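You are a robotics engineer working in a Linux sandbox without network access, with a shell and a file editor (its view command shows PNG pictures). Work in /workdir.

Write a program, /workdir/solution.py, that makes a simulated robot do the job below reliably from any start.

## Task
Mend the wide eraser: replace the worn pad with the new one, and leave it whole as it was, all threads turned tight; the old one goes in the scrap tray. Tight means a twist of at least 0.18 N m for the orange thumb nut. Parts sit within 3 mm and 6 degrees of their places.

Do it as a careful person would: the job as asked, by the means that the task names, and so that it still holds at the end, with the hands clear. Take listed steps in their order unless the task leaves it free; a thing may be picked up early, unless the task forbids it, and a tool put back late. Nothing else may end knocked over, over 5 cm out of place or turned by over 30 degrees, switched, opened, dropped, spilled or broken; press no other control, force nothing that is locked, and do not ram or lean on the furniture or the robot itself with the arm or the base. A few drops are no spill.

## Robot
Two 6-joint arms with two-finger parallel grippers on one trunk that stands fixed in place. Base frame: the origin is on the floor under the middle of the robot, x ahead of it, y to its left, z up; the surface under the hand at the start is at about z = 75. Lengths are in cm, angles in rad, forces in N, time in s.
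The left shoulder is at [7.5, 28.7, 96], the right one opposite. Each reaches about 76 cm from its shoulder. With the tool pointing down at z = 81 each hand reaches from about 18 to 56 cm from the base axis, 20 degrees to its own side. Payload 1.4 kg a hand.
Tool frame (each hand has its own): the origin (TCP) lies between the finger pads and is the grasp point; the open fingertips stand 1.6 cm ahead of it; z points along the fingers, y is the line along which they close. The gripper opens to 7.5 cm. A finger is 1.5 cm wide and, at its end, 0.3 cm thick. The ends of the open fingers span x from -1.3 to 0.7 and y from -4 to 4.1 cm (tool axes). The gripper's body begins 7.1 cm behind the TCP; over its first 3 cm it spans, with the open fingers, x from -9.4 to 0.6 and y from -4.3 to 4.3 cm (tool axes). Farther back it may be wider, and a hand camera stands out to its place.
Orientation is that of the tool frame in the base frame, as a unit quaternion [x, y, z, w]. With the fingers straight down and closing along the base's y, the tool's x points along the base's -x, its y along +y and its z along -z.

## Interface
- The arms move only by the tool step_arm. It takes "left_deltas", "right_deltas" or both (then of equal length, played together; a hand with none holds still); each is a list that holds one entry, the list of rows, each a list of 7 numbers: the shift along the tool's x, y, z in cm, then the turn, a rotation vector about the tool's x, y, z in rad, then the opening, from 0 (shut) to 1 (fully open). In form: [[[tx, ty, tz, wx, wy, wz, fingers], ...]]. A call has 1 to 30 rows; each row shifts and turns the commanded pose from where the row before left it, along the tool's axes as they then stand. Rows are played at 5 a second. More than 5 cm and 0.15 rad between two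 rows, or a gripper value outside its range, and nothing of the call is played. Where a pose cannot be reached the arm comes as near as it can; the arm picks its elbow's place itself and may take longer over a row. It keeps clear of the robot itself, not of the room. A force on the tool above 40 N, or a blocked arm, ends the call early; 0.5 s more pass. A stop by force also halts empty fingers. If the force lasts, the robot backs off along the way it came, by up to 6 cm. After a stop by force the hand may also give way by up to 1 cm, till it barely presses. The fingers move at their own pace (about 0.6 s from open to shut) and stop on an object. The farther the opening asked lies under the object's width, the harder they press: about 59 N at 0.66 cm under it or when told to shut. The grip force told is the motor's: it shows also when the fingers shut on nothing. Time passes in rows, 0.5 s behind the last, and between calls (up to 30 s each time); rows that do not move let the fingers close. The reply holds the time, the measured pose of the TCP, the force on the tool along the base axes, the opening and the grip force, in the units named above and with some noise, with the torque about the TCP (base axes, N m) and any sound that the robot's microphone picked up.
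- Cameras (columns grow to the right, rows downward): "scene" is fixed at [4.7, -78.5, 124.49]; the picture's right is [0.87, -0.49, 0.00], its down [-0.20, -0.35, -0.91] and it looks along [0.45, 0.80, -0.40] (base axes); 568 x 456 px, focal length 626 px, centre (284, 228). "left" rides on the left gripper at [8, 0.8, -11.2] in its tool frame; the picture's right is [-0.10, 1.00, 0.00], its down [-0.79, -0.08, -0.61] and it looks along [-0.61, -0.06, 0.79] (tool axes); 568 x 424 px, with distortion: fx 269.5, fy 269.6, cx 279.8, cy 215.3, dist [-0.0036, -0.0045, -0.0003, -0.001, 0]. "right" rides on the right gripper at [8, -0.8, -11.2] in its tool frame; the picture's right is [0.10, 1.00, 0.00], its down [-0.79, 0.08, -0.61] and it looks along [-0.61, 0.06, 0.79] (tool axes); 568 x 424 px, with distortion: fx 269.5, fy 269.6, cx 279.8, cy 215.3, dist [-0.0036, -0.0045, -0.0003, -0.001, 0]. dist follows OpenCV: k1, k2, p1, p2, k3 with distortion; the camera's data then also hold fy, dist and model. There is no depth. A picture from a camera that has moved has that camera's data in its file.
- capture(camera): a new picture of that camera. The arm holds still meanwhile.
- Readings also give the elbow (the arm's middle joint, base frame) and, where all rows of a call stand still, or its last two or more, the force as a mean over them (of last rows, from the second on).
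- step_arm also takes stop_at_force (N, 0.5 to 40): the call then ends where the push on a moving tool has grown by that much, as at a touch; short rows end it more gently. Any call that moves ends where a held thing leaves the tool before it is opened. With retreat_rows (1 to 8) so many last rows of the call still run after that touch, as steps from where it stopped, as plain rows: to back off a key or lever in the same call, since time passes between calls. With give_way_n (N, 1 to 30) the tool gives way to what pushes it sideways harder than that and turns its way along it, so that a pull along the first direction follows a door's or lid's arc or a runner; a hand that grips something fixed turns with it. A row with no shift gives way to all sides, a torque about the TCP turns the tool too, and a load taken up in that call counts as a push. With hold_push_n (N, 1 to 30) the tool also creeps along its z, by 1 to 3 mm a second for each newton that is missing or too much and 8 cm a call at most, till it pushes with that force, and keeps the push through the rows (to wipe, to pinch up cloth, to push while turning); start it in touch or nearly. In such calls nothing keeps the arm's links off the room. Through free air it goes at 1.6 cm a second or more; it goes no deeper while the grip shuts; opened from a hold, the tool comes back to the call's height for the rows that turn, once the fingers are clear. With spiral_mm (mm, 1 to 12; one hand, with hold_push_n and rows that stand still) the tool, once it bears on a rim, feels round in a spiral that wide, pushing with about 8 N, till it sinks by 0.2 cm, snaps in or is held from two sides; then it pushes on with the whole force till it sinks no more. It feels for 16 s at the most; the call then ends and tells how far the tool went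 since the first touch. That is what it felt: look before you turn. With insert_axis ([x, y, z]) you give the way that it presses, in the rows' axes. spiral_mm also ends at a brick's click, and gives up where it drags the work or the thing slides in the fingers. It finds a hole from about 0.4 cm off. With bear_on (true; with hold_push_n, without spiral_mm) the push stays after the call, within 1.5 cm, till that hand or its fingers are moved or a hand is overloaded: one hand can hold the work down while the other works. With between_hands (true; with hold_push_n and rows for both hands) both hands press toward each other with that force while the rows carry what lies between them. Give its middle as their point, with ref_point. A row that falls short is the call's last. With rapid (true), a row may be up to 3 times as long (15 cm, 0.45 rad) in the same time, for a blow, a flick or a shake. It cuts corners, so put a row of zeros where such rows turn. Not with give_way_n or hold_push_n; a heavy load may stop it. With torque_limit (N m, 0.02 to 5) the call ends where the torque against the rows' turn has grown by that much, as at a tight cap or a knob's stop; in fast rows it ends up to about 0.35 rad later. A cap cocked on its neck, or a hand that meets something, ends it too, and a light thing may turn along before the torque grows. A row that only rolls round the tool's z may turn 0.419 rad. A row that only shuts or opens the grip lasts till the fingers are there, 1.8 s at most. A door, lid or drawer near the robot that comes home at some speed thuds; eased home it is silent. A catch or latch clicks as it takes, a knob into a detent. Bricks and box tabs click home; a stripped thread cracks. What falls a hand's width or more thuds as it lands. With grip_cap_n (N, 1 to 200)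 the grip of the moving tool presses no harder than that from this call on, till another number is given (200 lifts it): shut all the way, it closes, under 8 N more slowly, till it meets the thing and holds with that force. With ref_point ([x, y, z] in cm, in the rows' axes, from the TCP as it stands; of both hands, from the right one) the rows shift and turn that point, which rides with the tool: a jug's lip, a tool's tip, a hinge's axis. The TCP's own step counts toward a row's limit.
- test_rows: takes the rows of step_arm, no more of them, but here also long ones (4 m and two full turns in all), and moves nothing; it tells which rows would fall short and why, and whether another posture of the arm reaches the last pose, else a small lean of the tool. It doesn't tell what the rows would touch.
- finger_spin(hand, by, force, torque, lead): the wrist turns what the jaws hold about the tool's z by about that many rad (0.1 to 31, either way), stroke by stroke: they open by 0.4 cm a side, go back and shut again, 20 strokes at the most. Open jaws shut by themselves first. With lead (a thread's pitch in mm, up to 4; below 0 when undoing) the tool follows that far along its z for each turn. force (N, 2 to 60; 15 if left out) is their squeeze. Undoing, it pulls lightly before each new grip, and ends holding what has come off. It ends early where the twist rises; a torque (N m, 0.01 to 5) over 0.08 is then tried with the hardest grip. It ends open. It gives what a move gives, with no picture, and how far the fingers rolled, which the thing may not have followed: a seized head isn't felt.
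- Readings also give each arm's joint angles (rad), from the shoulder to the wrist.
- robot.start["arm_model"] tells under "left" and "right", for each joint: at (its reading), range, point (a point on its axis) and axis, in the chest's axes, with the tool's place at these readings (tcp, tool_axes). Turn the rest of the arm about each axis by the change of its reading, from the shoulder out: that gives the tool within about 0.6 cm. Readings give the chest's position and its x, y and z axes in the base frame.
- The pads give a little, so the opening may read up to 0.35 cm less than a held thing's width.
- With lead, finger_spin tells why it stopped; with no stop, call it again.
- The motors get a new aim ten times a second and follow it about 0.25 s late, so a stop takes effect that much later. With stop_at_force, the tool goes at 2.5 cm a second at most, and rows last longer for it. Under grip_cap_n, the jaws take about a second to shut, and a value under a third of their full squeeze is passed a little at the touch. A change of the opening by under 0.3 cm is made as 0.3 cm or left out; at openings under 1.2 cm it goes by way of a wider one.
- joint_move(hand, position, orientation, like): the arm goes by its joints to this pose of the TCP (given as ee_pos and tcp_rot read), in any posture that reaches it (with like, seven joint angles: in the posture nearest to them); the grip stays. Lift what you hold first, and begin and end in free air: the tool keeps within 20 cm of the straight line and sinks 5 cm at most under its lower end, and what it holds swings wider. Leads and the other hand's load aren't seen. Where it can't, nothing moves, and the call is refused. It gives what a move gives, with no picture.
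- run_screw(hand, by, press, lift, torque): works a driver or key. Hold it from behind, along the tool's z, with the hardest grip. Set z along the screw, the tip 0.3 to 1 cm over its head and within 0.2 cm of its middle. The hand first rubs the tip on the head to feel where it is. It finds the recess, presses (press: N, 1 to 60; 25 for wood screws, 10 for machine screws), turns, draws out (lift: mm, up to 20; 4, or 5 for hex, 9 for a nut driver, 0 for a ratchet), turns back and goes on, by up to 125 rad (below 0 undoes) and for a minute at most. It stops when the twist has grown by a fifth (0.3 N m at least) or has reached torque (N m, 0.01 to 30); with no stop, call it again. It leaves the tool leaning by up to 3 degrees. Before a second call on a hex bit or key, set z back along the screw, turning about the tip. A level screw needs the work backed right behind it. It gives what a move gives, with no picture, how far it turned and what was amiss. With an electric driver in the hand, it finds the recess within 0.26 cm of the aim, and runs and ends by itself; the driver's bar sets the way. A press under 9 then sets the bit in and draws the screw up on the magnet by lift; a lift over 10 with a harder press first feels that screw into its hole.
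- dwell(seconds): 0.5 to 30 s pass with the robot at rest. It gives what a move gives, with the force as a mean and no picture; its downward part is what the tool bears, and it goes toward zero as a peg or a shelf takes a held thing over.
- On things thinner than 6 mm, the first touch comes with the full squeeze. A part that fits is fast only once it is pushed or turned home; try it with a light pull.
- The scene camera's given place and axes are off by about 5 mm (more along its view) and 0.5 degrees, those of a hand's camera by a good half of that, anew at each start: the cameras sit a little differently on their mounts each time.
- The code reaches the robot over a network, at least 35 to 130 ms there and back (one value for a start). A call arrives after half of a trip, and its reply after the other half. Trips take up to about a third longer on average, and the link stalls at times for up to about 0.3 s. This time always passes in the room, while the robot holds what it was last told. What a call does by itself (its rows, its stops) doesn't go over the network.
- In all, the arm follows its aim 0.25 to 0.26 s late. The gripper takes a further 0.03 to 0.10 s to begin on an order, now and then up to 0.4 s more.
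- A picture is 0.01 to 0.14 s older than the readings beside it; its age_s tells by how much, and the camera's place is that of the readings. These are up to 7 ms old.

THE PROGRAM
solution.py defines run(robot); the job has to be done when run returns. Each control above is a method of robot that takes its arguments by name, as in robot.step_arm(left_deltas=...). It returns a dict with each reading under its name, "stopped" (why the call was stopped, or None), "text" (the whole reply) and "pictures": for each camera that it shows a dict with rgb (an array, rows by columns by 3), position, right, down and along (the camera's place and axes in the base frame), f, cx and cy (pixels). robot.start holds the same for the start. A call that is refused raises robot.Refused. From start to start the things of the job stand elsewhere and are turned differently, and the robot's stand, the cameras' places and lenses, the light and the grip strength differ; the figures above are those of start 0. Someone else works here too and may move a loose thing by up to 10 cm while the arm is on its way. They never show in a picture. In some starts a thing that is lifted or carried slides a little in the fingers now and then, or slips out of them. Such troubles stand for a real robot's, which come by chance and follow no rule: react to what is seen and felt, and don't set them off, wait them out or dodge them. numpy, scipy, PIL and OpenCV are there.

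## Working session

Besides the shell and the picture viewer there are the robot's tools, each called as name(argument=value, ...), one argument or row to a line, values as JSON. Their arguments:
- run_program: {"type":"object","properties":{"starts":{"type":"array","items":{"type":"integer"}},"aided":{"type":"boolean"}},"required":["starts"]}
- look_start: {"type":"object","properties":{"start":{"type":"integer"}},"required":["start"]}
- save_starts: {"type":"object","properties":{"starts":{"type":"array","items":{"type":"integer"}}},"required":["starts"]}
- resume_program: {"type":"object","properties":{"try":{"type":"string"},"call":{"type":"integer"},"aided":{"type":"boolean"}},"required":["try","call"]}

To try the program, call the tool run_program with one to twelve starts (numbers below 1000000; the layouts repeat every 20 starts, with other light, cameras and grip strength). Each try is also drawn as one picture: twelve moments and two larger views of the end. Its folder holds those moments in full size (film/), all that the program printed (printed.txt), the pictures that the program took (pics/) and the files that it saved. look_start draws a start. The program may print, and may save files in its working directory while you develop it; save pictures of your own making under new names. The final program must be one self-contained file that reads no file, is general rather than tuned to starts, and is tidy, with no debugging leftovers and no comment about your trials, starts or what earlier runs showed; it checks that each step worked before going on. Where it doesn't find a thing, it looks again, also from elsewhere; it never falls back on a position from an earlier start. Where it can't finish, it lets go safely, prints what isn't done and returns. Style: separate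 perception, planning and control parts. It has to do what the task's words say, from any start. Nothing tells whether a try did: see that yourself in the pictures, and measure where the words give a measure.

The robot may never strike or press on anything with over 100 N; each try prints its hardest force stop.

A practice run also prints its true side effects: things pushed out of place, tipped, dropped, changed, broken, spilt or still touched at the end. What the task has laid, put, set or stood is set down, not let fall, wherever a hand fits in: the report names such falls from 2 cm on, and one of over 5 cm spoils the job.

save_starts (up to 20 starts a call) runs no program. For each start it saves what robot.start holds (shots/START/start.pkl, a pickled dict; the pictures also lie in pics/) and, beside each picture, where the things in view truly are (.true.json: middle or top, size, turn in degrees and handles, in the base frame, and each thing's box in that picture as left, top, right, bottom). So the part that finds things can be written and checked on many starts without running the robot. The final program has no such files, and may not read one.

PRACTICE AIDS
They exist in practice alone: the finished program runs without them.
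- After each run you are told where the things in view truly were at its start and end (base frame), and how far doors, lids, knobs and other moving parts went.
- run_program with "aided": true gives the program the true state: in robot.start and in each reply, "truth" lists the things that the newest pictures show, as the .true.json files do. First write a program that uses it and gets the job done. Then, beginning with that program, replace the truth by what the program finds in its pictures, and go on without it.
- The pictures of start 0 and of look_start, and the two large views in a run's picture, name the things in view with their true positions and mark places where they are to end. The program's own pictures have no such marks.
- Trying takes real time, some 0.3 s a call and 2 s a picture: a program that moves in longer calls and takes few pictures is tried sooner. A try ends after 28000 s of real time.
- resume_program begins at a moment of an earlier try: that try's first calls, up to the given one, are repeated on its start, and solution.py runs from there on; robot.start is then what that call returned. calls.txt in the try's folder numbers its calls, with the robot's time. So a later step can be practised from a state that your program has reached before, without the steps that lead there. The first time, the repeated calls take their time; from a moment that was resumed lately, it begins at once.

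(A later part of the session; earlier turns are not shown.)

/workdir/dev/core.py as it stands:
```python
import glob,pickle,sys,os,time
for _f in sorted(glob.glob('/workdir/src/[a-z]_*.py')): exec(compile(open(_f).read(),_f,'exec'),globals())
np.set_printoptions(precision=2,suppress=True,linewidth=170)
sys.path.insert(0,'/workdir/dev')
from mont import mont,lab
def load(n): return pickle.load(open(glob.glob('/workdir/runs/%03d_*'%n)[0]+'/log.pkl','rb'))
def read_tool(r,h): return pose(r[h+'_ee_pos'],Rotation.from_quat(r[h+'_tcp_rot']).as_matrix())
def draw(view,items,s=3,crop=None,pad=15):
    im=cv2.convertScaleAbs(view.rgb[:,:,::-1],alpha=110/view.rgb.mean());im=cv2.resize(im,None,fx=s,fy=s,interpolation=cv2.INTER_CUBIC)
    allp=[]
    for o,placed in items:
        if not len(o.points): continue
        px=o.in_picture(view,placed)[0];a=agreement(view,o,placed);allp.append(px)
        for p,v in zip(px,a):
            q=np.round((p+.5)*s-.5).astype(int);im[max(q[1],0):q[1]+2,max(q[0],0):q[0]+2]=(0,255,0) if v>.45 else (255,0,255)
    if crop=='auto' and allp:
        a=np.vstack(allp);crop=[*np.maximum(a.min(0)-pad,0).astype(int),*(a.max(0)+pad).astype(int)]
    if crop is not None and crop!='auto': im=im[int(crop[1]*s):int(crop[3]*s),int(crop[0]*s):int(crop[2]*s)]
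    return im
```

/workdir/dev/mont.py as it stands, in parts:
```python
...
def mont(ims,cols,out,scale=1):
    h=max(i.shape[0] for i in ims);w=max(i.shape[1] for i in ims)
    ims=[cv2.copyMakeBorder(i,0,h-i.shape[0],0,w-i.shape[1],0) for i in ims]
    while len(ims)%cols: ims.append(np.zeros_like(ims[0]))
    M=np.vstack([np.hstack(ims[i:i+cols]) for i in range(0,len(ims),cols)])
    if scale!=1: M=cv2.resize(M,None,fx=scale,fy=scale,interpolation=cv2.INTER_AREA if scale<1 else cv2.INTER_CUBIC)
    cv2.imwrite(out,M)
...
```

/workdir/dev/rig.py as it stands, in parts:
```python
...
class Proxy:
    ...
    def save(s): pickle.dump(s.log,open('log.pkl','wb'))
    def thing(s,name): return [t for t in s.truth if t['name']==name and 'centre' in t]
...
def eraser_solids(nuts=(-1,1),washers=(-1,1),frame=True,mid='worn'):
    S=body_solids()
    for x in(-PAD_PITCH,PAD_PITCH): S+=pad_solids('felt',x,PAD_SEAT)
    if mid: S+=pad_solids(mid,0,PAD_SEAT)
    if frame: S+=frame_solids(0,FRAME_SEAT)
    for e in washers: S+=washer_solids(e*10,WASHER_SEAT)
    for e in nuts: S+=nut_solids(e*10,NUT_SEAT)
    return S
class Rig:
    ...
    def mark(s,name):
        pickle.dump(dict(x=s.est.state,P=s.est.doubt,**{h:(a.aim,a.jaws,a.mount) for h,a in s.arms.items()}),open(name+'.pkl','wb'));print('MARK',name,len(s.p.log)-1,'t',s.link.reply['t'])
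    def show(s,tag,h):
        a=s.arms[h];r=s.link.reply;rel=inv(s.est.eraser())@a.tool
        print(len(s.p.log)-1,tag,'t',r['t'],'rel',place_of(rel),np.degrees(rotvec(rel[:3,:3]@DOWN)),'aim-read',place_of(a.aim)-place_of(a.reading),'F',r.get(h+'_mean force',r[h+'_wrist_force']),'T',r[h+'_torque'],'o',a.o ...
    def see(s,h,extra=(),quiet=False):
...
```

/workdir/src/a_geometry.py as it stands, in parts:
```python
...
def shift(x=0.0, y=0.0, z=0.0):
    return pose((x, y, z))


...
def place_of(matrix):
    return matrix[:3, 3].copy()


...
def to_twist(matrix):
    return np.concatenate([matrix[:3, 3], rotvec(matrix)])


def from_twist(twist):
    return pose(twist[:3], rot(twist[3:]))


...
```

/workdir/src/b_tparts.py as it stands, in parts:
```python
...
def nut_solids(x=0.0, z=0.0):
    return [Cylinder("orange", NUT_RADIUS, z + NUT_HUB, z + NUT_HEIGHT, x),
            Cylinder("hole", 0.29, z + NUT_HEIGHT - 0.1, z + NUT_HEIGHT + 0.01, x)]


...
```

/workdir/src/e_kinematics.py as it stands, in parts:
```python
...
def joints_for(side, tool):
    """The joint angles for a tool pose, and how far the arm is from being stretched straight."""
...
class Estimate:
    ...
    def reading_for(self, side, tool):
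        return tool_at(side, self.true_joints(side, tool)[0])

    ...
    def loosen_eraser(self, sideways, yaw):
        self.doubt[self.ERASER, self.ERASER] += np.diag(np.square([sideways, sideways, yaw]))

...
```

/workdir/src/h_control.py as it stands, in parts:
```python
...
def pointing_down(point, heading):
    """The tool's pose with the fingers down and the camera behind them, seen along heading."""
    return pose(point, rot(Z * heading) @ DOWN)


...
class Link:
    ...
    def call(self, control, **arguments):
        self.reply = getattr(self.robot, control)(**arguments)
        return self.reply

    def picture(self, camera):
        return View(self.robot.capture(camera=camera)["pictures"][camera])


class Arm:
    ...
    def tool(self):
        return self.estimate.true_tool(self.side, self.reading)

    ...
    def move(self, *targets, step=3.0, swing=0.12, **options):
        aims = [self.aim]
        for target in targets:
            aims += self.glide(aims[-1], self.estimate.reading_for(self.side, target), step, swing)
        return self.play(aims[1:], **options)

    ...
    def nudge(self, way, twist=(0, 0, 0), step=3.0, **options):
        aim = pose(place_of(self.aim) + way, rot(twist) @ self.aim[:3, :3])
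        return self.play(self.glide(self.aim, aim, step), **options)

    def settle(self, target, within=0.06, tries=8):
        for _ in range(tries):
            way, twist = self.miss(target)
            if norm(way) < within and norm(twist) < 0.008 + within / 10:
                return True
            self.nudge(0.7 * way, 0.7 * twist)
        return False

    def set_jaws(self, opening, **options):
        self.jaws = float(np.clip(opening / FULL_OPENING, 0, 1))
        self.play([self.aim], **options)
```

resume_program(
  try="005_start13",
  call=73,
  aided=true,
)

```text
start 13: the program ran to its end; ended at 162 s after 14 calls; force stops 0; side effects: none; picture: runs/006_start13/film.png
truly, at the start (base frame, cm): wide eraser body middle [35.3, 10.1, 78.8], turned -81.0 degrees; outer felt pad middle [34.6, 14.7, 79.6], turned -81.0 degrees; new pad middle [43.9, 9.5, 77.4], turned 74.0 degrees; outer felt pad middle [36.0, 5.5, 79.6], turned -81.0 degrees; pad frame middle [35.3, 10.1, 78.9], turned -81.0 degrees; thick brass washer middle [33.8, 20.0, 79.7], turned -81.0 degrees; thick brass washer middle [36.8, 0.2, 79.7], turned -81.0 degrees; orange thumb nut middle [33.8, 20.0, 80.8], turned -81.0 degrees; orange thumb nut middle [36.8, 0.2, 80.8], turned -81.0 degrees; worn pad middle [35.3, 10.1, 79.6], turned -81.0 degrees; scrap tray top [43.4, -21.8, 76.3], turned -80.0 degrees; mending board middle [35.8, 4.3, 75.4], turned -80.0 degrees; scrap tray middle [43.4, -21.8, 77.4], turned -80.0 degrees; eraser leaflet middle [63.6, 22.7, 88.3], turned -75.0 degrees
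truly, at the end (base frame, cm): wide eraser body middle [35.1, 10.3, 78.8], turned -79.0 degrees; outer felt pad middle [34.2, 14.9, 79.6], turned -79.0 degrees; new pad middle [43.9, 9.5, 77.4], turned 74.0 degrees; outer felt pad middle [36.0, 5.7, 79.6], turned -79.0 degrees; pad frame middle [35.1, 10.3, 78.9], turned -79.0 degrees; thick brass washer middle [33.2, 20.1, 79.7], turned -79.0 degrees; thick brass washer middle [37.1, 0.5, 79.7], turned -79.0 degrees; orange thumb nut middle [33.2, 20.1, 81.4], turned -37.0 degrees; orange thumb nut middle [37.1, 0.5, 80.8], turned -79.0 degrees; worn pad middle [35.1, 10.3, 79.6], turned -79.0 degrees; scrap tray top [43.4, -21.8, 76.3], turned -80.0 degrees; mending board middle [35.8, 4.3, 75.4], turned -80.0 degrees; scrap tray middle [43.4, -21.8, 77.4], turned -80.0 degrees; eraser leaflet middle [63.6, 22.7, 88.3], turned -75.0 degrees; small whiteboard middle [45.9, 62.0, 75.4], turned -77.0 degrees
1 back t 125.2 rel [-10.04   0.13   6.49] [  0.11   0.06 -46.81] aim-read [-0.12 -0.06  0.  ] F [1.0, -1.1, -0.2] T [0.02, 0.02, 0.04] o 4.36 0.1 None 
   TRUTH [('body', [35.3, 10.2, 78.8], -80.0, 0), (' nut', [33.6, 20.1, 81.1], 144.0, 0)] real 3 4
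3 stroke 13 t 131.6 rel [-10.02   0.03   6.47] [ -0.48  -0.15 -46.83] aim-read [-0.02 -0.02  0.06] F [0.8, -1.2, -1.3] T [0.05, 0.02, 0.06] o 4.43 0.1 None 
   TRUTH [('body', [35.1, 10.2, 78.8], -79.0, 0), (' nut', [33.2, 20.1, 81.1], -6.0, 0)] real 32 32
5 stroke 13 t 138.1 rel [-10.01   0.04   6.61] [ -0.31   0.   -46.98] aim-read [-0.04 -0.01 -0.02] F [2.0, -0.7, -1.3] T [0.04, 0.01, 0.06] o 4.43 0.0 None 
   TRUTH [('body', [35.1, 10.2, 78.8], -79.0, 0), (' nut', [33.2, 20.0, 81.2], -157.0, 0)] real 59 60
7 stroke 9 t 143.9 rel [-10.02   0.08   6.51] [ -0.31   0.02 -47.23] aim-read [-0.07 -0.03  0.15] F [1.8, -1.1, 0.0] T [0.04, 0.05, 0.03] o 4.43 0.0 None 
   TRUTH [('body', [35.1, 10.2, 78.8], -79.0, 0), (' nut', [33.2, 20.0, 81.3], 52.0, 0)] real 82 83
9 stroke 9 t 149.6 rel [-10.     0.11   6.63] [ -0.47   0.18 -47.07] aim-read [-0.11 -0.02  0.09] F [-0.2, 0.3, 0.3] T [-0.03, 0.02, 0.02] o 4.43 0.0 None 
   TRUTH [('body', [35.2, 10.2, 78.8], -79.0, 0), (' nut', [33.3, 20.1, 81.3], -98.0, 0)] real 106 107
11 stroke 9 t 155.5 rel [-10.05   0.09   6.59] [ -0.39   0.09 -46.97] aim-read [-0.08 -0.06  0.19] F [-0.2, -0.2, -0.6] T [-0.05, 0.01, 0.02] o 4.39 0.0 None 
   TRUTH [('body', [35.2, 10.3, 78.8], -79.0, 0), (' nut', [33.3, 20.1, 81.4], 113.0, 0)] real 134 134
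13 stroke 9 t 161.6 rel [-10.1    0.03   6.85] [ -0.31   0.03 -47.33] aim-read [-0.01 -0.1  -0.01] F [-1.9, 1.8, -0.7] T [0.0, -0.01, -0.01] o 4.39 0.1 None 
   TRUTH [('body', [35.1, 10.3, 78.8], -79.0, 0), (' nut', [33.2, 20.1, 81.4], -37.0, 0)] real 160 161
MARK m 14 t 161.6
6.849999999999998
```

```bash
cd /workdir; cat > solution.py <<'E'
import sys;sys.path.insert(0,'/workdir/dev')
from rig import *
def run(robot):
    t0=time.time();print(time.ctime())
    g=Rig(robot,'/workdir/runs/006_start13/m.pkl');h='left';a=g.arms[h];E=g.est.eraser
    at=lambda x,y,z,d=0:E()@pointing_down([x,y,z],np.pi/2+d)
    def tr():
        g.p.capture(camera='scene');n=g.p.thing('orange thumb nut')[0];print('   TRUTH',len(g.p.log)-1,n['centre'],n['yaw'],n['tilt'],g.p.thing('wide eraser body')[0]['centre'],'real %.0f'%(time.time()-t0));return n
    z=6.85
    def rows(seq,**k):
        R=[]
        for tgt,op in seq:
            aim=g.est.reading_for(h,tgt);R.append([*to_twist(inv(a.aim)@aim).tolist(),op/7.5]);a.aim=aim
        a.jaws=op/7.5
        r=g.link.call('step_arm',left_deltas=[R],rapid=True,**k)
    lo,hi=-2.4,1.3;n=nb=9;shut=2.3;zs=[]
    for k in range(18):
        seq=[(at(-10,0,z,lo),shut)]*1+[(at(-10,0,z+.06*s,lo+(hi-lo)*s),shut) for s in np.arange(1,n+1)/n];z+=.058
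        seq+=[(at(-10,0,z,hi),4.4)]+[(at(-10,0,z,hi+(lo-hi)*s),4.4) for s in np.arange(1,nb+1)/nb]
        rows(seq);t=tr();g.mark('m%d'%k);zs.append(t['centre'][2])
        if t['tilt']>3 or t['centre'][2]<81 or (len(zs)>3 and zs[-1]<=zs[-4]): break
    print(z);g.link.picture(h)
    g.p.save()
E
```

```text
(no output)
```

resume_program(
  try="006_start13",
  call=87,
  aided=true,
)

```text
start 13: the program ran to its end; ended at 183 s after 9 calls; force stops 0; side effects: none; picture: runs/007_start13/film.png
truly, at the start (base frame, cm): wide eraser body middle [35.3, 10.1, 78.8], turned -81.0 degrees; outer felt pad middle [34.6, 14.7, 79.6], turned -81.0 degrees; new pad middle [43.9, 9.5, 77.4], turned 74.0 degrees; outer felt pad middle [36.0, 5.5, 79.6], turned -81.0 degrees; pad frame middle [35.3, 10.1, 78.9], turned -81.0 degrees; thick brass washer middle [33.8, 20.0, 79.7], turned -81.0 degrees; thick brass washer middle [36.8, 0.2, 79.7], turned -81.0 degrees; orange thumb nut middle [33.8, 20.0, 80.8], turned -81.0 degrees; orange thumb nut middle [36.8, 0.2, 80.8], turned -81.0 degrees; worn pad middle [35.3, 10.1, 79.6], turned -81.0 degrees; scrap tray top [43.4, -21.8, 76.3], turned -80.0 degrees; mending board middle [35.8, 4.3, 75.4], turned -80.0 degrees; scrap tray middle [43.4, -21.8, 77.4], turned -80.0 degrees; eraser leaflet middle [63.6, 22.7, 88.3], turned -75.0 degrees
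truly, at the end (base frame, cm): wide eraser body middle [35.2, 10.3, 78.8], turned -79.0 degrees; outer felt pad middle [34.4, 14.9, 79.6], turned -79.0 degrees; new pad middle [43.9, 9.5, 77.4], turned 74.0 degrees; outer felt pad middle [36.1, 5.6, 79.6], turned -79.0 degrees; pad frame middle [35.2, 10.3, 78.9], turned -79.0 degrees; thick brass washer middle [33.4, 20.1, 79.7], turned -79.0 degrees; thick brass washer middle [37.1, 0.4, 79.7], turned -79.0 degrees; orange thumb nut middle [33.4, 20.1, 81.4], turned 28.0 degrees; orange thumb nut middle [37.1, 0.4, 80.8], turned -79.0 degrees; worn pad middle [35.2, 10.3, 79.6], turned -79.0 degrees; scrap tray top [43.4, -21.8, 76.3], turned -80.0 degrees; mending board middle [35.8, 4.3, 75.4], turned -80.0 degrees; scrap tray middle [43.4, -21.8, 77.4], turned -80.0 degrees; eraser leaflet middle [63.6, 22.7, 88.3], turned -75.0 degrees; small whiteboard middle [45.9, 62.0, 75.4], turned -77.0 degrees
Sun Jan  3 12:35:57 2027
   TRUTH 2 [33.3, 20.1, 81.4] 158.0 0 [35.2, 10.3, 78.8] real 24
MARK m0 2 t 166.9
   TRUTH 4 [33.3, 20.1, 81.4] -1.0 0 [35.2, 10.2, 78.8] real 49
MARK m1 4 t 172.3
   TRUTH 6 [33.4, 20.1, 81.4] -162.0 0 [35.2, 10.3, 78.8] real 70
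MARK m2 6 t 177.5
   TRUTH 8 [33.4, 20.1, 81.4] 28.0 0 [35.2, 10.3, 78.8] real 91
MARK m3 8 t 182.8
7.081999999999999
```

```bash
cd /workdir; cat > solution.py <<'E'
import sys;sys.path.insert(0,'/workdir/dev')
from rig import *
def run(robot):
    t0=time.time();print(time.ctime())
    g=Rig(robot,'/workdir/runs/007_start13/m3.pkl');h='left';a=g.arms[h];E=g.est.eraser
    at=lambda x,y,z,d=0:E()@pointing_down([x,y,z],np.pi/2+d)
    def tr():
        g.p.capture(camera='scene');n=g.p.thing('orange thumb nut')[0];print('   TRUTH',n['centre'],n['tilt'],g.p.thing('wide eraser body')[0]['centre'],'real %.0f'%(time.time()-t0));return n
    g.S=eraser_solids(nuts=(1,))+nut_solids(-10,NUT_SEAT+.6)
    z=6.22+.6
    a.move(at(-10,0,z,0),swing=.4,rapid=True);g.est.loosen_eraser(.3,.02);g.see(h);a.settle(at(-10,0,z),.05);g.see(h);a.settle(at(-10,0,z),.05)
    a.set_jaws(0,grip_cap_n=25);g.show('grip',h);g.est.loosen_eraser(.05,.003);g.see(h)
    held=inv(a.tool)@E()@shift(-10,0,NUT_SEAT+.6);print('held',place_of(held));g.S=eraser_solids(nuts=(1,))
    ex=[(nut_solids(),held)]
    a.move(at(-10,0,z+2.5),step=.5);g.show('up',h);tr();g.est.loosen_eraser(.1,.005);g.see(h,ex)
    g.mark('up')
    for off in((0,0),(.12,0),(.25,0),(0,.25),(0,.4)):
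        tgt=lambda zz:E()@shift(-10+off[0],off[1],zz)@inv(held)
        a.move(tgt(6.2));a.settle(tgt(6.2),.04);g.see(h,ex,True);a.settle(tgt(6.2),.04);print('OFF',off,place_of(inv(E())@a.tool@held))
        a.nudge(place_of(g.est.reading_for(h,tgt(4.4)))-place_of(g.est.reading_for(h,tgt(6.2))),step=.25);g.show('down',h);tr();print('  nut',place_of(inv(E())@a.tool@held))
        a.move(tgt(6.4),step=.6);g.est.loosen_eraser(.1,.005);g.see(h,ex)
    g.mark('end');pickle.dump(held,open('held.pkl','wb'))
    g.p.save()
E
```

```text
(no output)
```

resume_program(
  try="007_start13",
  call=95,
  aided=true,
)

```text
start 13: the program ran to its end; ended at 285 s after 121 calls; force stops 0; side effects: be nut0 is still touched; picture: runs/008_start13/film.png
truly, at the start (base frame, cm): wide eraser body middle [35.3, 10.1, 78.8], turned -81.0 degrees; outer felt pad middle [34.6, 14.7, 79.6], turned -81.0 degrees; new pad middle [43.9, 9.5, 77.4], turned 74.0 degrees; outer felt pad middle [36.0, 5.5, 79.6], turned -81.0 degrees; pad frame middle [35.3, 10.1, 78.9], turned -81.0 degrees; thick brass washer middle [33.8, 20.0, 79.7], turned -81.0 degrees; thick brass washer middle [36.8, 0.2, 79.7], turned -81.0 degrees; orange thumb nut middle [33.8, 20.0, 80.8], turned -81.0 degrees; orange thumb nut middle [36.8, 0.2, 80.8], turned -81.0 degrees; worn pad middle [35.3, 10.1, 79.6], turned -81.0 degrees; scrap tray top [43.4, -21.8, 76.3], turned -80.0 degrees; mending board middle [35.8, 4.3, 75.4], turned -80.0 degrees; scrap tray middle [43.4, -21.8, 77.4], turned -80.0 degrees; eraser leaflet middle [63.6, 22.7, 88.3], turned -75.0 degrees
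truly, at the end (base frame, cm): wide eraser body middle [35.1, 10.5, 78.8], turned -79.0 degrees; outer felt pad middle [34.3, 15.1, 79.6], turned -79.0 degrees; new pad middle [43.9, 9.5, 77.4], turned 74.0 degrees; outer felt pad middle [36.0, 5.9, 79.6], turned -79.0 degrees; pad frame middle [35.1, 10.5, 78.9], turned -79.0 degrees; thick brass washer middle [33.3, 20.3, 79.7], turned -79.0 degrees; thick brass washer middle [37.0, 0.7, 79.7], turned -79.0 degrees; orange thumb nut middle [33.5, 20.5, 82.5], turned 28.0 degrees; orange thumb nut middle [37.0, 0.7, 80.8], turned -79.0 degrees; worn pad middle [35.1, 10.5, 79.6], turned -79.0 degrees; scrap tray top [43.4, -21.8, 76.3], turned -80.0 degrees; mending board middle [35.8, 4.3, 75.4], turned -80.0 degrees; scrap tray middle [43.4, -21.8, 77.4], turned -80.0 degrees; eraser leaflet middle [63.6, 22.7, 88.3], turned -75.0 degrees; small whiteboard middle [45.9, 62.0, 75.4], turned -77.0 degrees
score 0.56 n 466 [ 0.04 -0.11 -0.01] [-0.02 -0.01 -0.1 ] E [35.3  10.33] -79.4
17 grip t 198.6 rel [-10.     0.06   6.83] [-0.01  0.02 89.95] aim-read [-0.07 -0.18  0.  ] F [-0.27, 0.13, 0.0] T [-0.01, 0.03, -0.01] o 2.45 21.1 None 
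   see 2 sig 1.4 score 0.57 n 420 [ 0.01 -0.   -0.01] [ 0.01 -0.   -0.09] E [35.3  10.33] -79.5
held [ 0.04 -0.01  2.04]
19 up t 200.7 rel [-10.12  -0.12   9.  ] [-0.16  0.59 90.14] aim-read [ 0.14 -0.1   0.31] F [0.6, -0.8, -1.5] T [-0.04, -0.02, 0.04] o 2.45 21.4 None 
   TRUTH [33.2, 20.1, 83.6] 0 [35.2, 10.3, 78.8] real 43
   see 3 sig 2.2 score 0.58 n 462 [-0.04 -0.    0.01] [ 0.   -0.02  0.2 ] E [35.29 10.37] -79.3
MARK up 21 t 200.7
OFF (0, 0) [-9.97 -0.03  6.18]
36 down t 214.4 rel [-9.96  0.2   6.79] [ 0.01  0.24 90.18] aim-read [-0.16 -0.26 -0.39] F [-0.9, 1.2, 4.0] T [-0.02, -0.05, -0.02] o 2.45 21.4 None 
   TRUTH [33.5, 20.1, 81.4] 0 [35.3, 10.3, 78.8] real 81
  nut [-9.96  0.15  4.75]
   see 5 sig 2.2 score 0.59 n 395 [-0.2   0.02 -0.01] [ 0.02  0.01 -0.24] E [35.26 10.55] -79.5
OFF (0.12, 0) [-9.96 -0.11  6.18]
58 down t 232.8 rel [-9.98  0.08  6.8 ] [-0.09  0.2  90.08] aim-read [-0.07 -0.3  -0.34] F [0.9, 0.7, 5.7] T [-0.01, 0.04, 0.01] o 2.45 21.7 None 
   TRUTH [33.3, 20.3, 81.4] 0 [35.2, 10.4, 78.8] real 131
  nut [-9.97  0.03  4.76]
   see 7 sig 2.2 score 0.58 n 405 [-0.15 -0.03 -0.01] [ 0.   -0.    0.19] E [35.2  10.67] -79.5
OFF (0.25, 0) [-9.75  0.1   6.22]
74 down t 246.4 rel [-9.66  0.16  7.81] [ 0.29 -0.45 90.1 ] aim-read [-0.13 -0.12 -1.24] F [0.2, 0.4, 9.1] T [0.08, 0.0, 0.0] o 2.45 21.5 None 
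   TRUTH [33.4, 20.0, 82.4] 1 [35.1, 10.5, 78.8] real 172
  nut [-9.65  0.13  5.77]
   see 9 sig 2.2 score 0.62 n 404 [-0.08 -0.05 -0.03] [0.   0.04 0.06] E [35.14 10.7 ] -79.5
OFF (0, 0.25) [-10.01   0.2    6.11]
96 down t 265.0 rel [-9.94  0.36  7.82] [ 0.21 -0.28 90.04] aim-read [-0.19 -0.17 -1.22] F [0.6, 0.5, 9.2] T [0.03, -0.01, 0.02] o 2.45 21.8 None 
   TRUTH [33.6, 20.4, 82.4] 1 [35.1, 10.5, 78.8] real 223
  nut [-9.93  0.33  5.78]
   see 11 sig 2.2 score 0.55 n 397 [-0.05 -0.1  -0.04] [ 0.01  0.03 -0.18] E [35.04 10.72] -79.7
OFF (0, 0.4) [-10.04   0.36   6.11]
118 down t 283.4 rel [-9.86  0.55  7.81] [ 0.09 -0.68 90.15] aim-read [-0.04 -0.23 -1.05] F [0.7, 0.9, 8.2] T [0.04, 0.0, -0.05] o 2.45 21.2 None 
   TRUTH [33.8, 20.4, 82.4] 1 [35.1, 10.5, 78.8] real 274
  nut [-9.84  0.52  5.76]
   see 13 sig 2.2 score 0.58 n 396 [-0.03  0.09 -0.02] [0.01 0.02 0.15] E [35.14 10.75] -79.5
MARK end 121 t 284.7
```

```bash
cd /workdir; python3 - <<'E'
import sys;sys.path.insert(0,'dev')
from core import *
L=load(8);P=[r['pictures']['left'] for n,k,r in L if n=='capture' and k['camera']=='left']
ims=[]
for i in (2,3,4):
    im=P[i]['rgb'][:,:,::-1];im=cv2.convertScaleAbs(im,alpha=115/im.mean());ims.append(cv2.resize(im[80:220,210:350],None,fx=4,fy=4,interpolation=cv2.INTER_CUBIC))
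mont(ims,3,'v/a.png')
E
```

```text
(no output)
```

View /workdir/v/a.png

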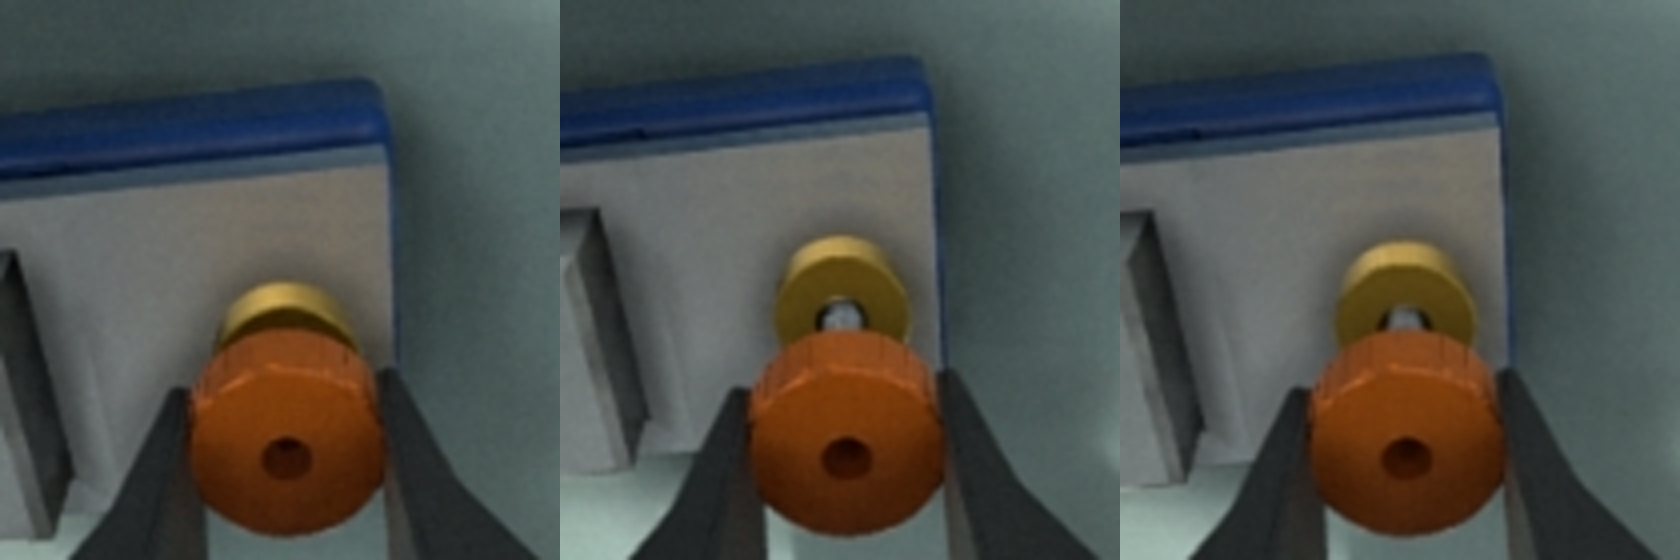

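```bash
cd /workdir; cat > /tmp/t5.py <<'E'
import sys;sys.path.insert(0,'dev')
from core import *
L=load(8);st=pickle.load(open('runs/007_start13/m3.pkl','rb'));aim=st['left'][0];h='left'
np.set_printoptions(precision=1)
qa0=joints_for(h,aim)[0];qm0=qa0
for i,(n,k,r) in enumerate(L[:80]):
    if n!='step_arm': continue
    for row in k['left_deltas'][0]: aim=aim@from_twist(np.array(row[:6]))
    qa=joints_for(h,aim)[0];qm=joints_for(h,read_tool(r,h))[0]
    f=lambda v:' '.join('%5.1f'%x for x in np.clip(v*1000,-99,99))
    if 20<i<76: print('%3d'%i,len(k['left_deltas'][0]),'dcmd',f((qa-qa0)[:5]),' dq',f((qm-qm0)[:5]),' cmd-q',f((qa-qm)[:5]))
    qa0,qm0=qa,qm
E
python3 /tmp/t5.py
```

```text
 22 1 dcmd  -2.3  18.8  20.9 -39.3  -0.5  dq   0.9   8.7   9.5 -32.6   1.4  cmd-q  -1.4   1.7   7.7  -4.1  -2.6
 23 1 dcmd  -1.0   1.2   5.4  -2.9  -1.8  dq  -3.2   6.6   3.3  -1.7  -1.0  cmd-q   0.9  -3.7   9.8  -5.2  -3.4
 24 1 dcmd   1.3  -3.5   3.1  -1.6  -1.1  dq   1.7  -1.9  15.2 -10.7   1.1  cmd-q   0.6  -5.3  -2.4   3.9  -5.6
 25 1 dcmd   0.2  -2.1  -7.6   5.9  -1.9  dq  -0.4  -0.8  -6.1   5.4  -3.8  cmd-q   1.2  -6.6  -4.0   4.3  -3.7
 26 1 dcmd   0.5  -1.5  -3.4   2.1   0.8  dq  -0.8   0.2  -7.2   4.4  -1.1  cmd-q   2.4  -8.3  -0.1   2.0  -1.9
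 28 1 dcmd   1.5  -2.5   2.5  -1.2   1.3  dq  -0.4   0.3  -1.5  -0.7   0.8  cmd-q   4.4 -11.1   3.9   1.5  -1.3
 29 1 dcmd   1.8  -2.7   3.5  -0.7   0.8  dq   2.3   0.5  -0.1   1.5  -0.8  cmd-q   3.9 -14.3   7.5  -0.7   0.3
 30 1 dcmd   0.2  -3.0   3.6  -1.7   1.4  dq  -1.6  -1.4   2.5  -0.4   1.9  cmd-q   5.7 -15.9   8.7  -2.0  -0.2
 31 1 dcmd   1.3  -2.0   1.9  -1.5   0.1  dq   2.0 -11.7  14.8  -7.6  -0.5  cmd-q   5.0  -6.3  -4.3   4.1   0.4
 32 1 dcmd  -0.1   6.1  -8.4   3.8   0.4  dq  -0.9  -0.1  -0.3   0.4   0.1  cmd-q   5.8  -0.0 -12.4   7.5   0.7
 33 1 dcmd   0.5   6.2  -8.3   3.5   0.3  dq  -1.9   2.0 -14.5   8.0  -0.5  cmd-q   8.2   4.2  -6.2   3.0   1.5
 34 1 dcmd   1.9   4.8   1.9  -2.0   0.6  dq   1.1   1.1   2.4  -2.8   1.9  cmd-q   9.0   7.9  -6.7   3.7   0.2
 35 1 dcmd   1.1   4.0   0.2  -0.1  -0.7  dq   3.6  12.4  -7.4   8.2   0.9  cmd-q   6.5  -0.5   0.8  -4.6  -1.4
 36 8 dcmd   0.0  35.1  30.4 -65.5  -0.0  dq  -2.2  28.9  21.5 -54.9  -0.3  cmd-q   8.6   5.6   9.7 -15.2  -1.1
 38 4 dcmd  -8.5 -44.9 -27.3  69.1  -0.4  dq  -3.7 -26.4 -23.4  49.5   4.7  cmd-q   3.9 -12.9   5.9   4.3  -6.3
 40 1 dcmd  -2.3   4.5   2.6  -7.3   0.3  dq  -1.5   0.9   1.0  -1.8   0.1  cmd-q   3.1  -9.3   7.5  -1.2  -6.1
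 41 1 dcmd   2.2  -6.5   5.2  -0.8  -4.3  dq   0.7  -9.5  13.7  -6.7  -1.0  cmd-q   4.6  -6.2  -1.0   4.7  -9.3
 42 1 dcmd   1.7   0.2  -4.4   3.8  -3.5  dq  -0.7   1.4  -3.0   5.9  -5.5  cmd-q   6.9  -7.4  -2.4   2.6  -7.4
 43 1 dcmd   2.1  -0.8  -2.3  -0.3   0.4  dq  -0.6   0.9  -1.3  -0.3  -1.8  cmd-q   9.6  -9.0  -3.4   2.6  -5.2
 44 1 dcmd   2.6  -1.4  -1.4  -0.1   1.7  dq   4.2  -2.3  -5.1   0.9  -0.1  cmd-q   8.0  -8.1   0.3   1.6  -3.4
 45 1 dcmd  -0.4   0.2   2.3  -0.7   1.7  dq  -2.2  -2.2   1.5  -0.0  -1.9  cmd-q   9.8  -5.7   1.1   0.9   0.2
 46 1 dcmd   1.2   1.8   1.1  -0.7   3.0  dq   1.8   2.4  -2.1   2.3   1.1  cmd-q   9.2  -6.3   4.3  -2.0   2.1
 47 1 dcmd  -0.1   0.1   2.6  -2.3   2.3  dq  -2.7  -2.4   2.6  -2.7  -1.0  cmd-q  11.8  -3.8   4.3  -1.6   5.4
 48 1 dcmd   1.8   1.8   0.8  -0.4   2.9  dq   6.4   0.5   0.7  -1.5  10.3  cmd-q   7.1  -2.5   4.4  -0.5  -2.0
 50 1 dcmd  -1.3   1.5   0.7  -0.0  -4.2  dq  -1.4   0.4  -0.3   1.5  -6.7  cmd-q   7.2  -1.4   5.4  -2.0   0.5
 51 1 dcmd  -0.3   1.3   0.9  -1.0   0.5  dq  -0.9   0.3   0.1  -0.3   0.1  cmd-q   7.8  -0.4   6.3  -2.7   0.9
 52 1 dcmd   0.3   1.1   0.9  -0.8   0.4  dq   0.8   0.6   1.9   0.1   1.1  cmd-q   7.4   0.1   5.2  -3.6   0.1
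 53 1 dcmd  -0.2   0.6  -0.5  -0.9  -0.4  dq   0.0   0.0   0.0   0.0   0.0  cmd-q   7.1   0.7   4.7  -4.5  -0.2
 54 1 dcmd  -0.2   0.6  -0.5  -0.9  -0.4  dq   0.3   0.1   3.4  -5.4   0.5  cmd-q   6.6   1.3   0.9  -0.0  -1.1
 55 1 dcmd  -0.5   0.6  -2.8   2.9  -0.7  dq   0.1  -0.3   0.5  -0.2  -0.0  cmd-q   6.0   2.2  -2.4   3.0  -1.8
 56 1 dcmd  -0.5   0.8  -3.2   3.0  -0.7  dq   0.0   0.0   0.0   0.0   0.0  cmd-q   5.5   3.0  -5.6   6.0  -2.4
 57 1 dcmd  -0.5   0.8  -3.2   3.0  -0.7  dq  -2.8  -1.0  -0.0   4.2  -3.1  cmd-q   7.8   4.8  -8.7   4.9  -0.0
 58 8 dcmd   0.0  35.1  30.5 -65.6  -0.0  dq  -0.8  32.3  17.4 -49.0   2.0  cmd-q   8.6   7.6   4.4 -11.8  -2.0
 60 4 dcmd  -5.7 -41.4 -30.0  68.2   2.1  dq  -3.9 -27.1 -18.7  49.2   3.2  cmd-q   6.9  -6.7  -6.8   7.2  -3.1
 62 1 dcmd  -0.3   1.4   7.4  -8.8  -0.0  dq  -2.3  -0.2   0.6  -4.0   1.6  cmd-q   8.9  -5.1   0.0   2.5  -4.8
 63 1 dcmd   6.2  -3.5  -0.1   1.7  -3.3  dq   2.3  -0.1  -1.0   4.8  -1.5  cmd-q  12.8  -8.6   1.0  -0.7  -6.6
 64 1 dcmd   4.6  -3.5   0.6  -1.7  -2.2  dq   5.6  -7.3   2.8  -4.3  -5.9  cmd-q  11.8  -4.8  -1.2   1.9  -2.8
 66 1 dcmd   2.3   2.4  -2.2   1.1   1.8  dq   0.2   1.5  -1.3   2.3   1.0  cmd-q  14.0  -4.0  -2.1   0.7  -2.0
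 67 1 dcmd   2.2   1.3  -1.2  -0.6   1.1  dq   6.8   2.1  -1.6   2.1   1.0  cmd-q   9.5  -4.7  -1.7  -1.9  -1.9
 68 1 dcmd  -2.5  -0.2  -0.0  -2.1   0.4  dq   0.0   0.0   0.0   0.0   0.0  cmd-q   7.0  -4.9  -1.7  -4.0  -1.5
 69 1 dcmd  -2.5  -0.2  -0.0  -2.1   0.4  dq  -3.3  -1.7   1.5  -4.8  -2.1  cmd-q   7.8  -3.3  -3.3  -1.2   1.1
 70 1 dcmd  -0.2   1.1  -1.1   1.4   1.9  dq   2.7   1.2  -1.4   1.6   3.5  cmd-q   4.8  -3.5  -3.0  -1.4  -0.6
 71 1 dcmd  -2.1   0.2  -0.1   0.2  -0.6  dq  -0.2   0.5  -2.2  -0.2   0.8  cmd-q   2.9  -3.8  -0.9  -1.0  -1.9
 72 1 dcmd  -2.0  -0.2   1.4   0.4  -1.1  dq  -4.6  -0.2   0.8  -1.2  -1.7  cmd-q   5.5  -3.8  -0.3   0.6  -1.4
 73 1 dcmd   1.2  -0.0   0.8   1.3   0.1  dq   0.1  -0.5   0.3   0.2  -0.0  cmd-q   6.7  -3.3   0.3   1.7  -1.3
 74 8 dcmd   0.0  35.1  30.9 -66.0  -0.0  dq   3.7   5.7  11.4 -22.8   2.1  cmd-q   3.0  26.1  19.8 -41.5  -3.3
```

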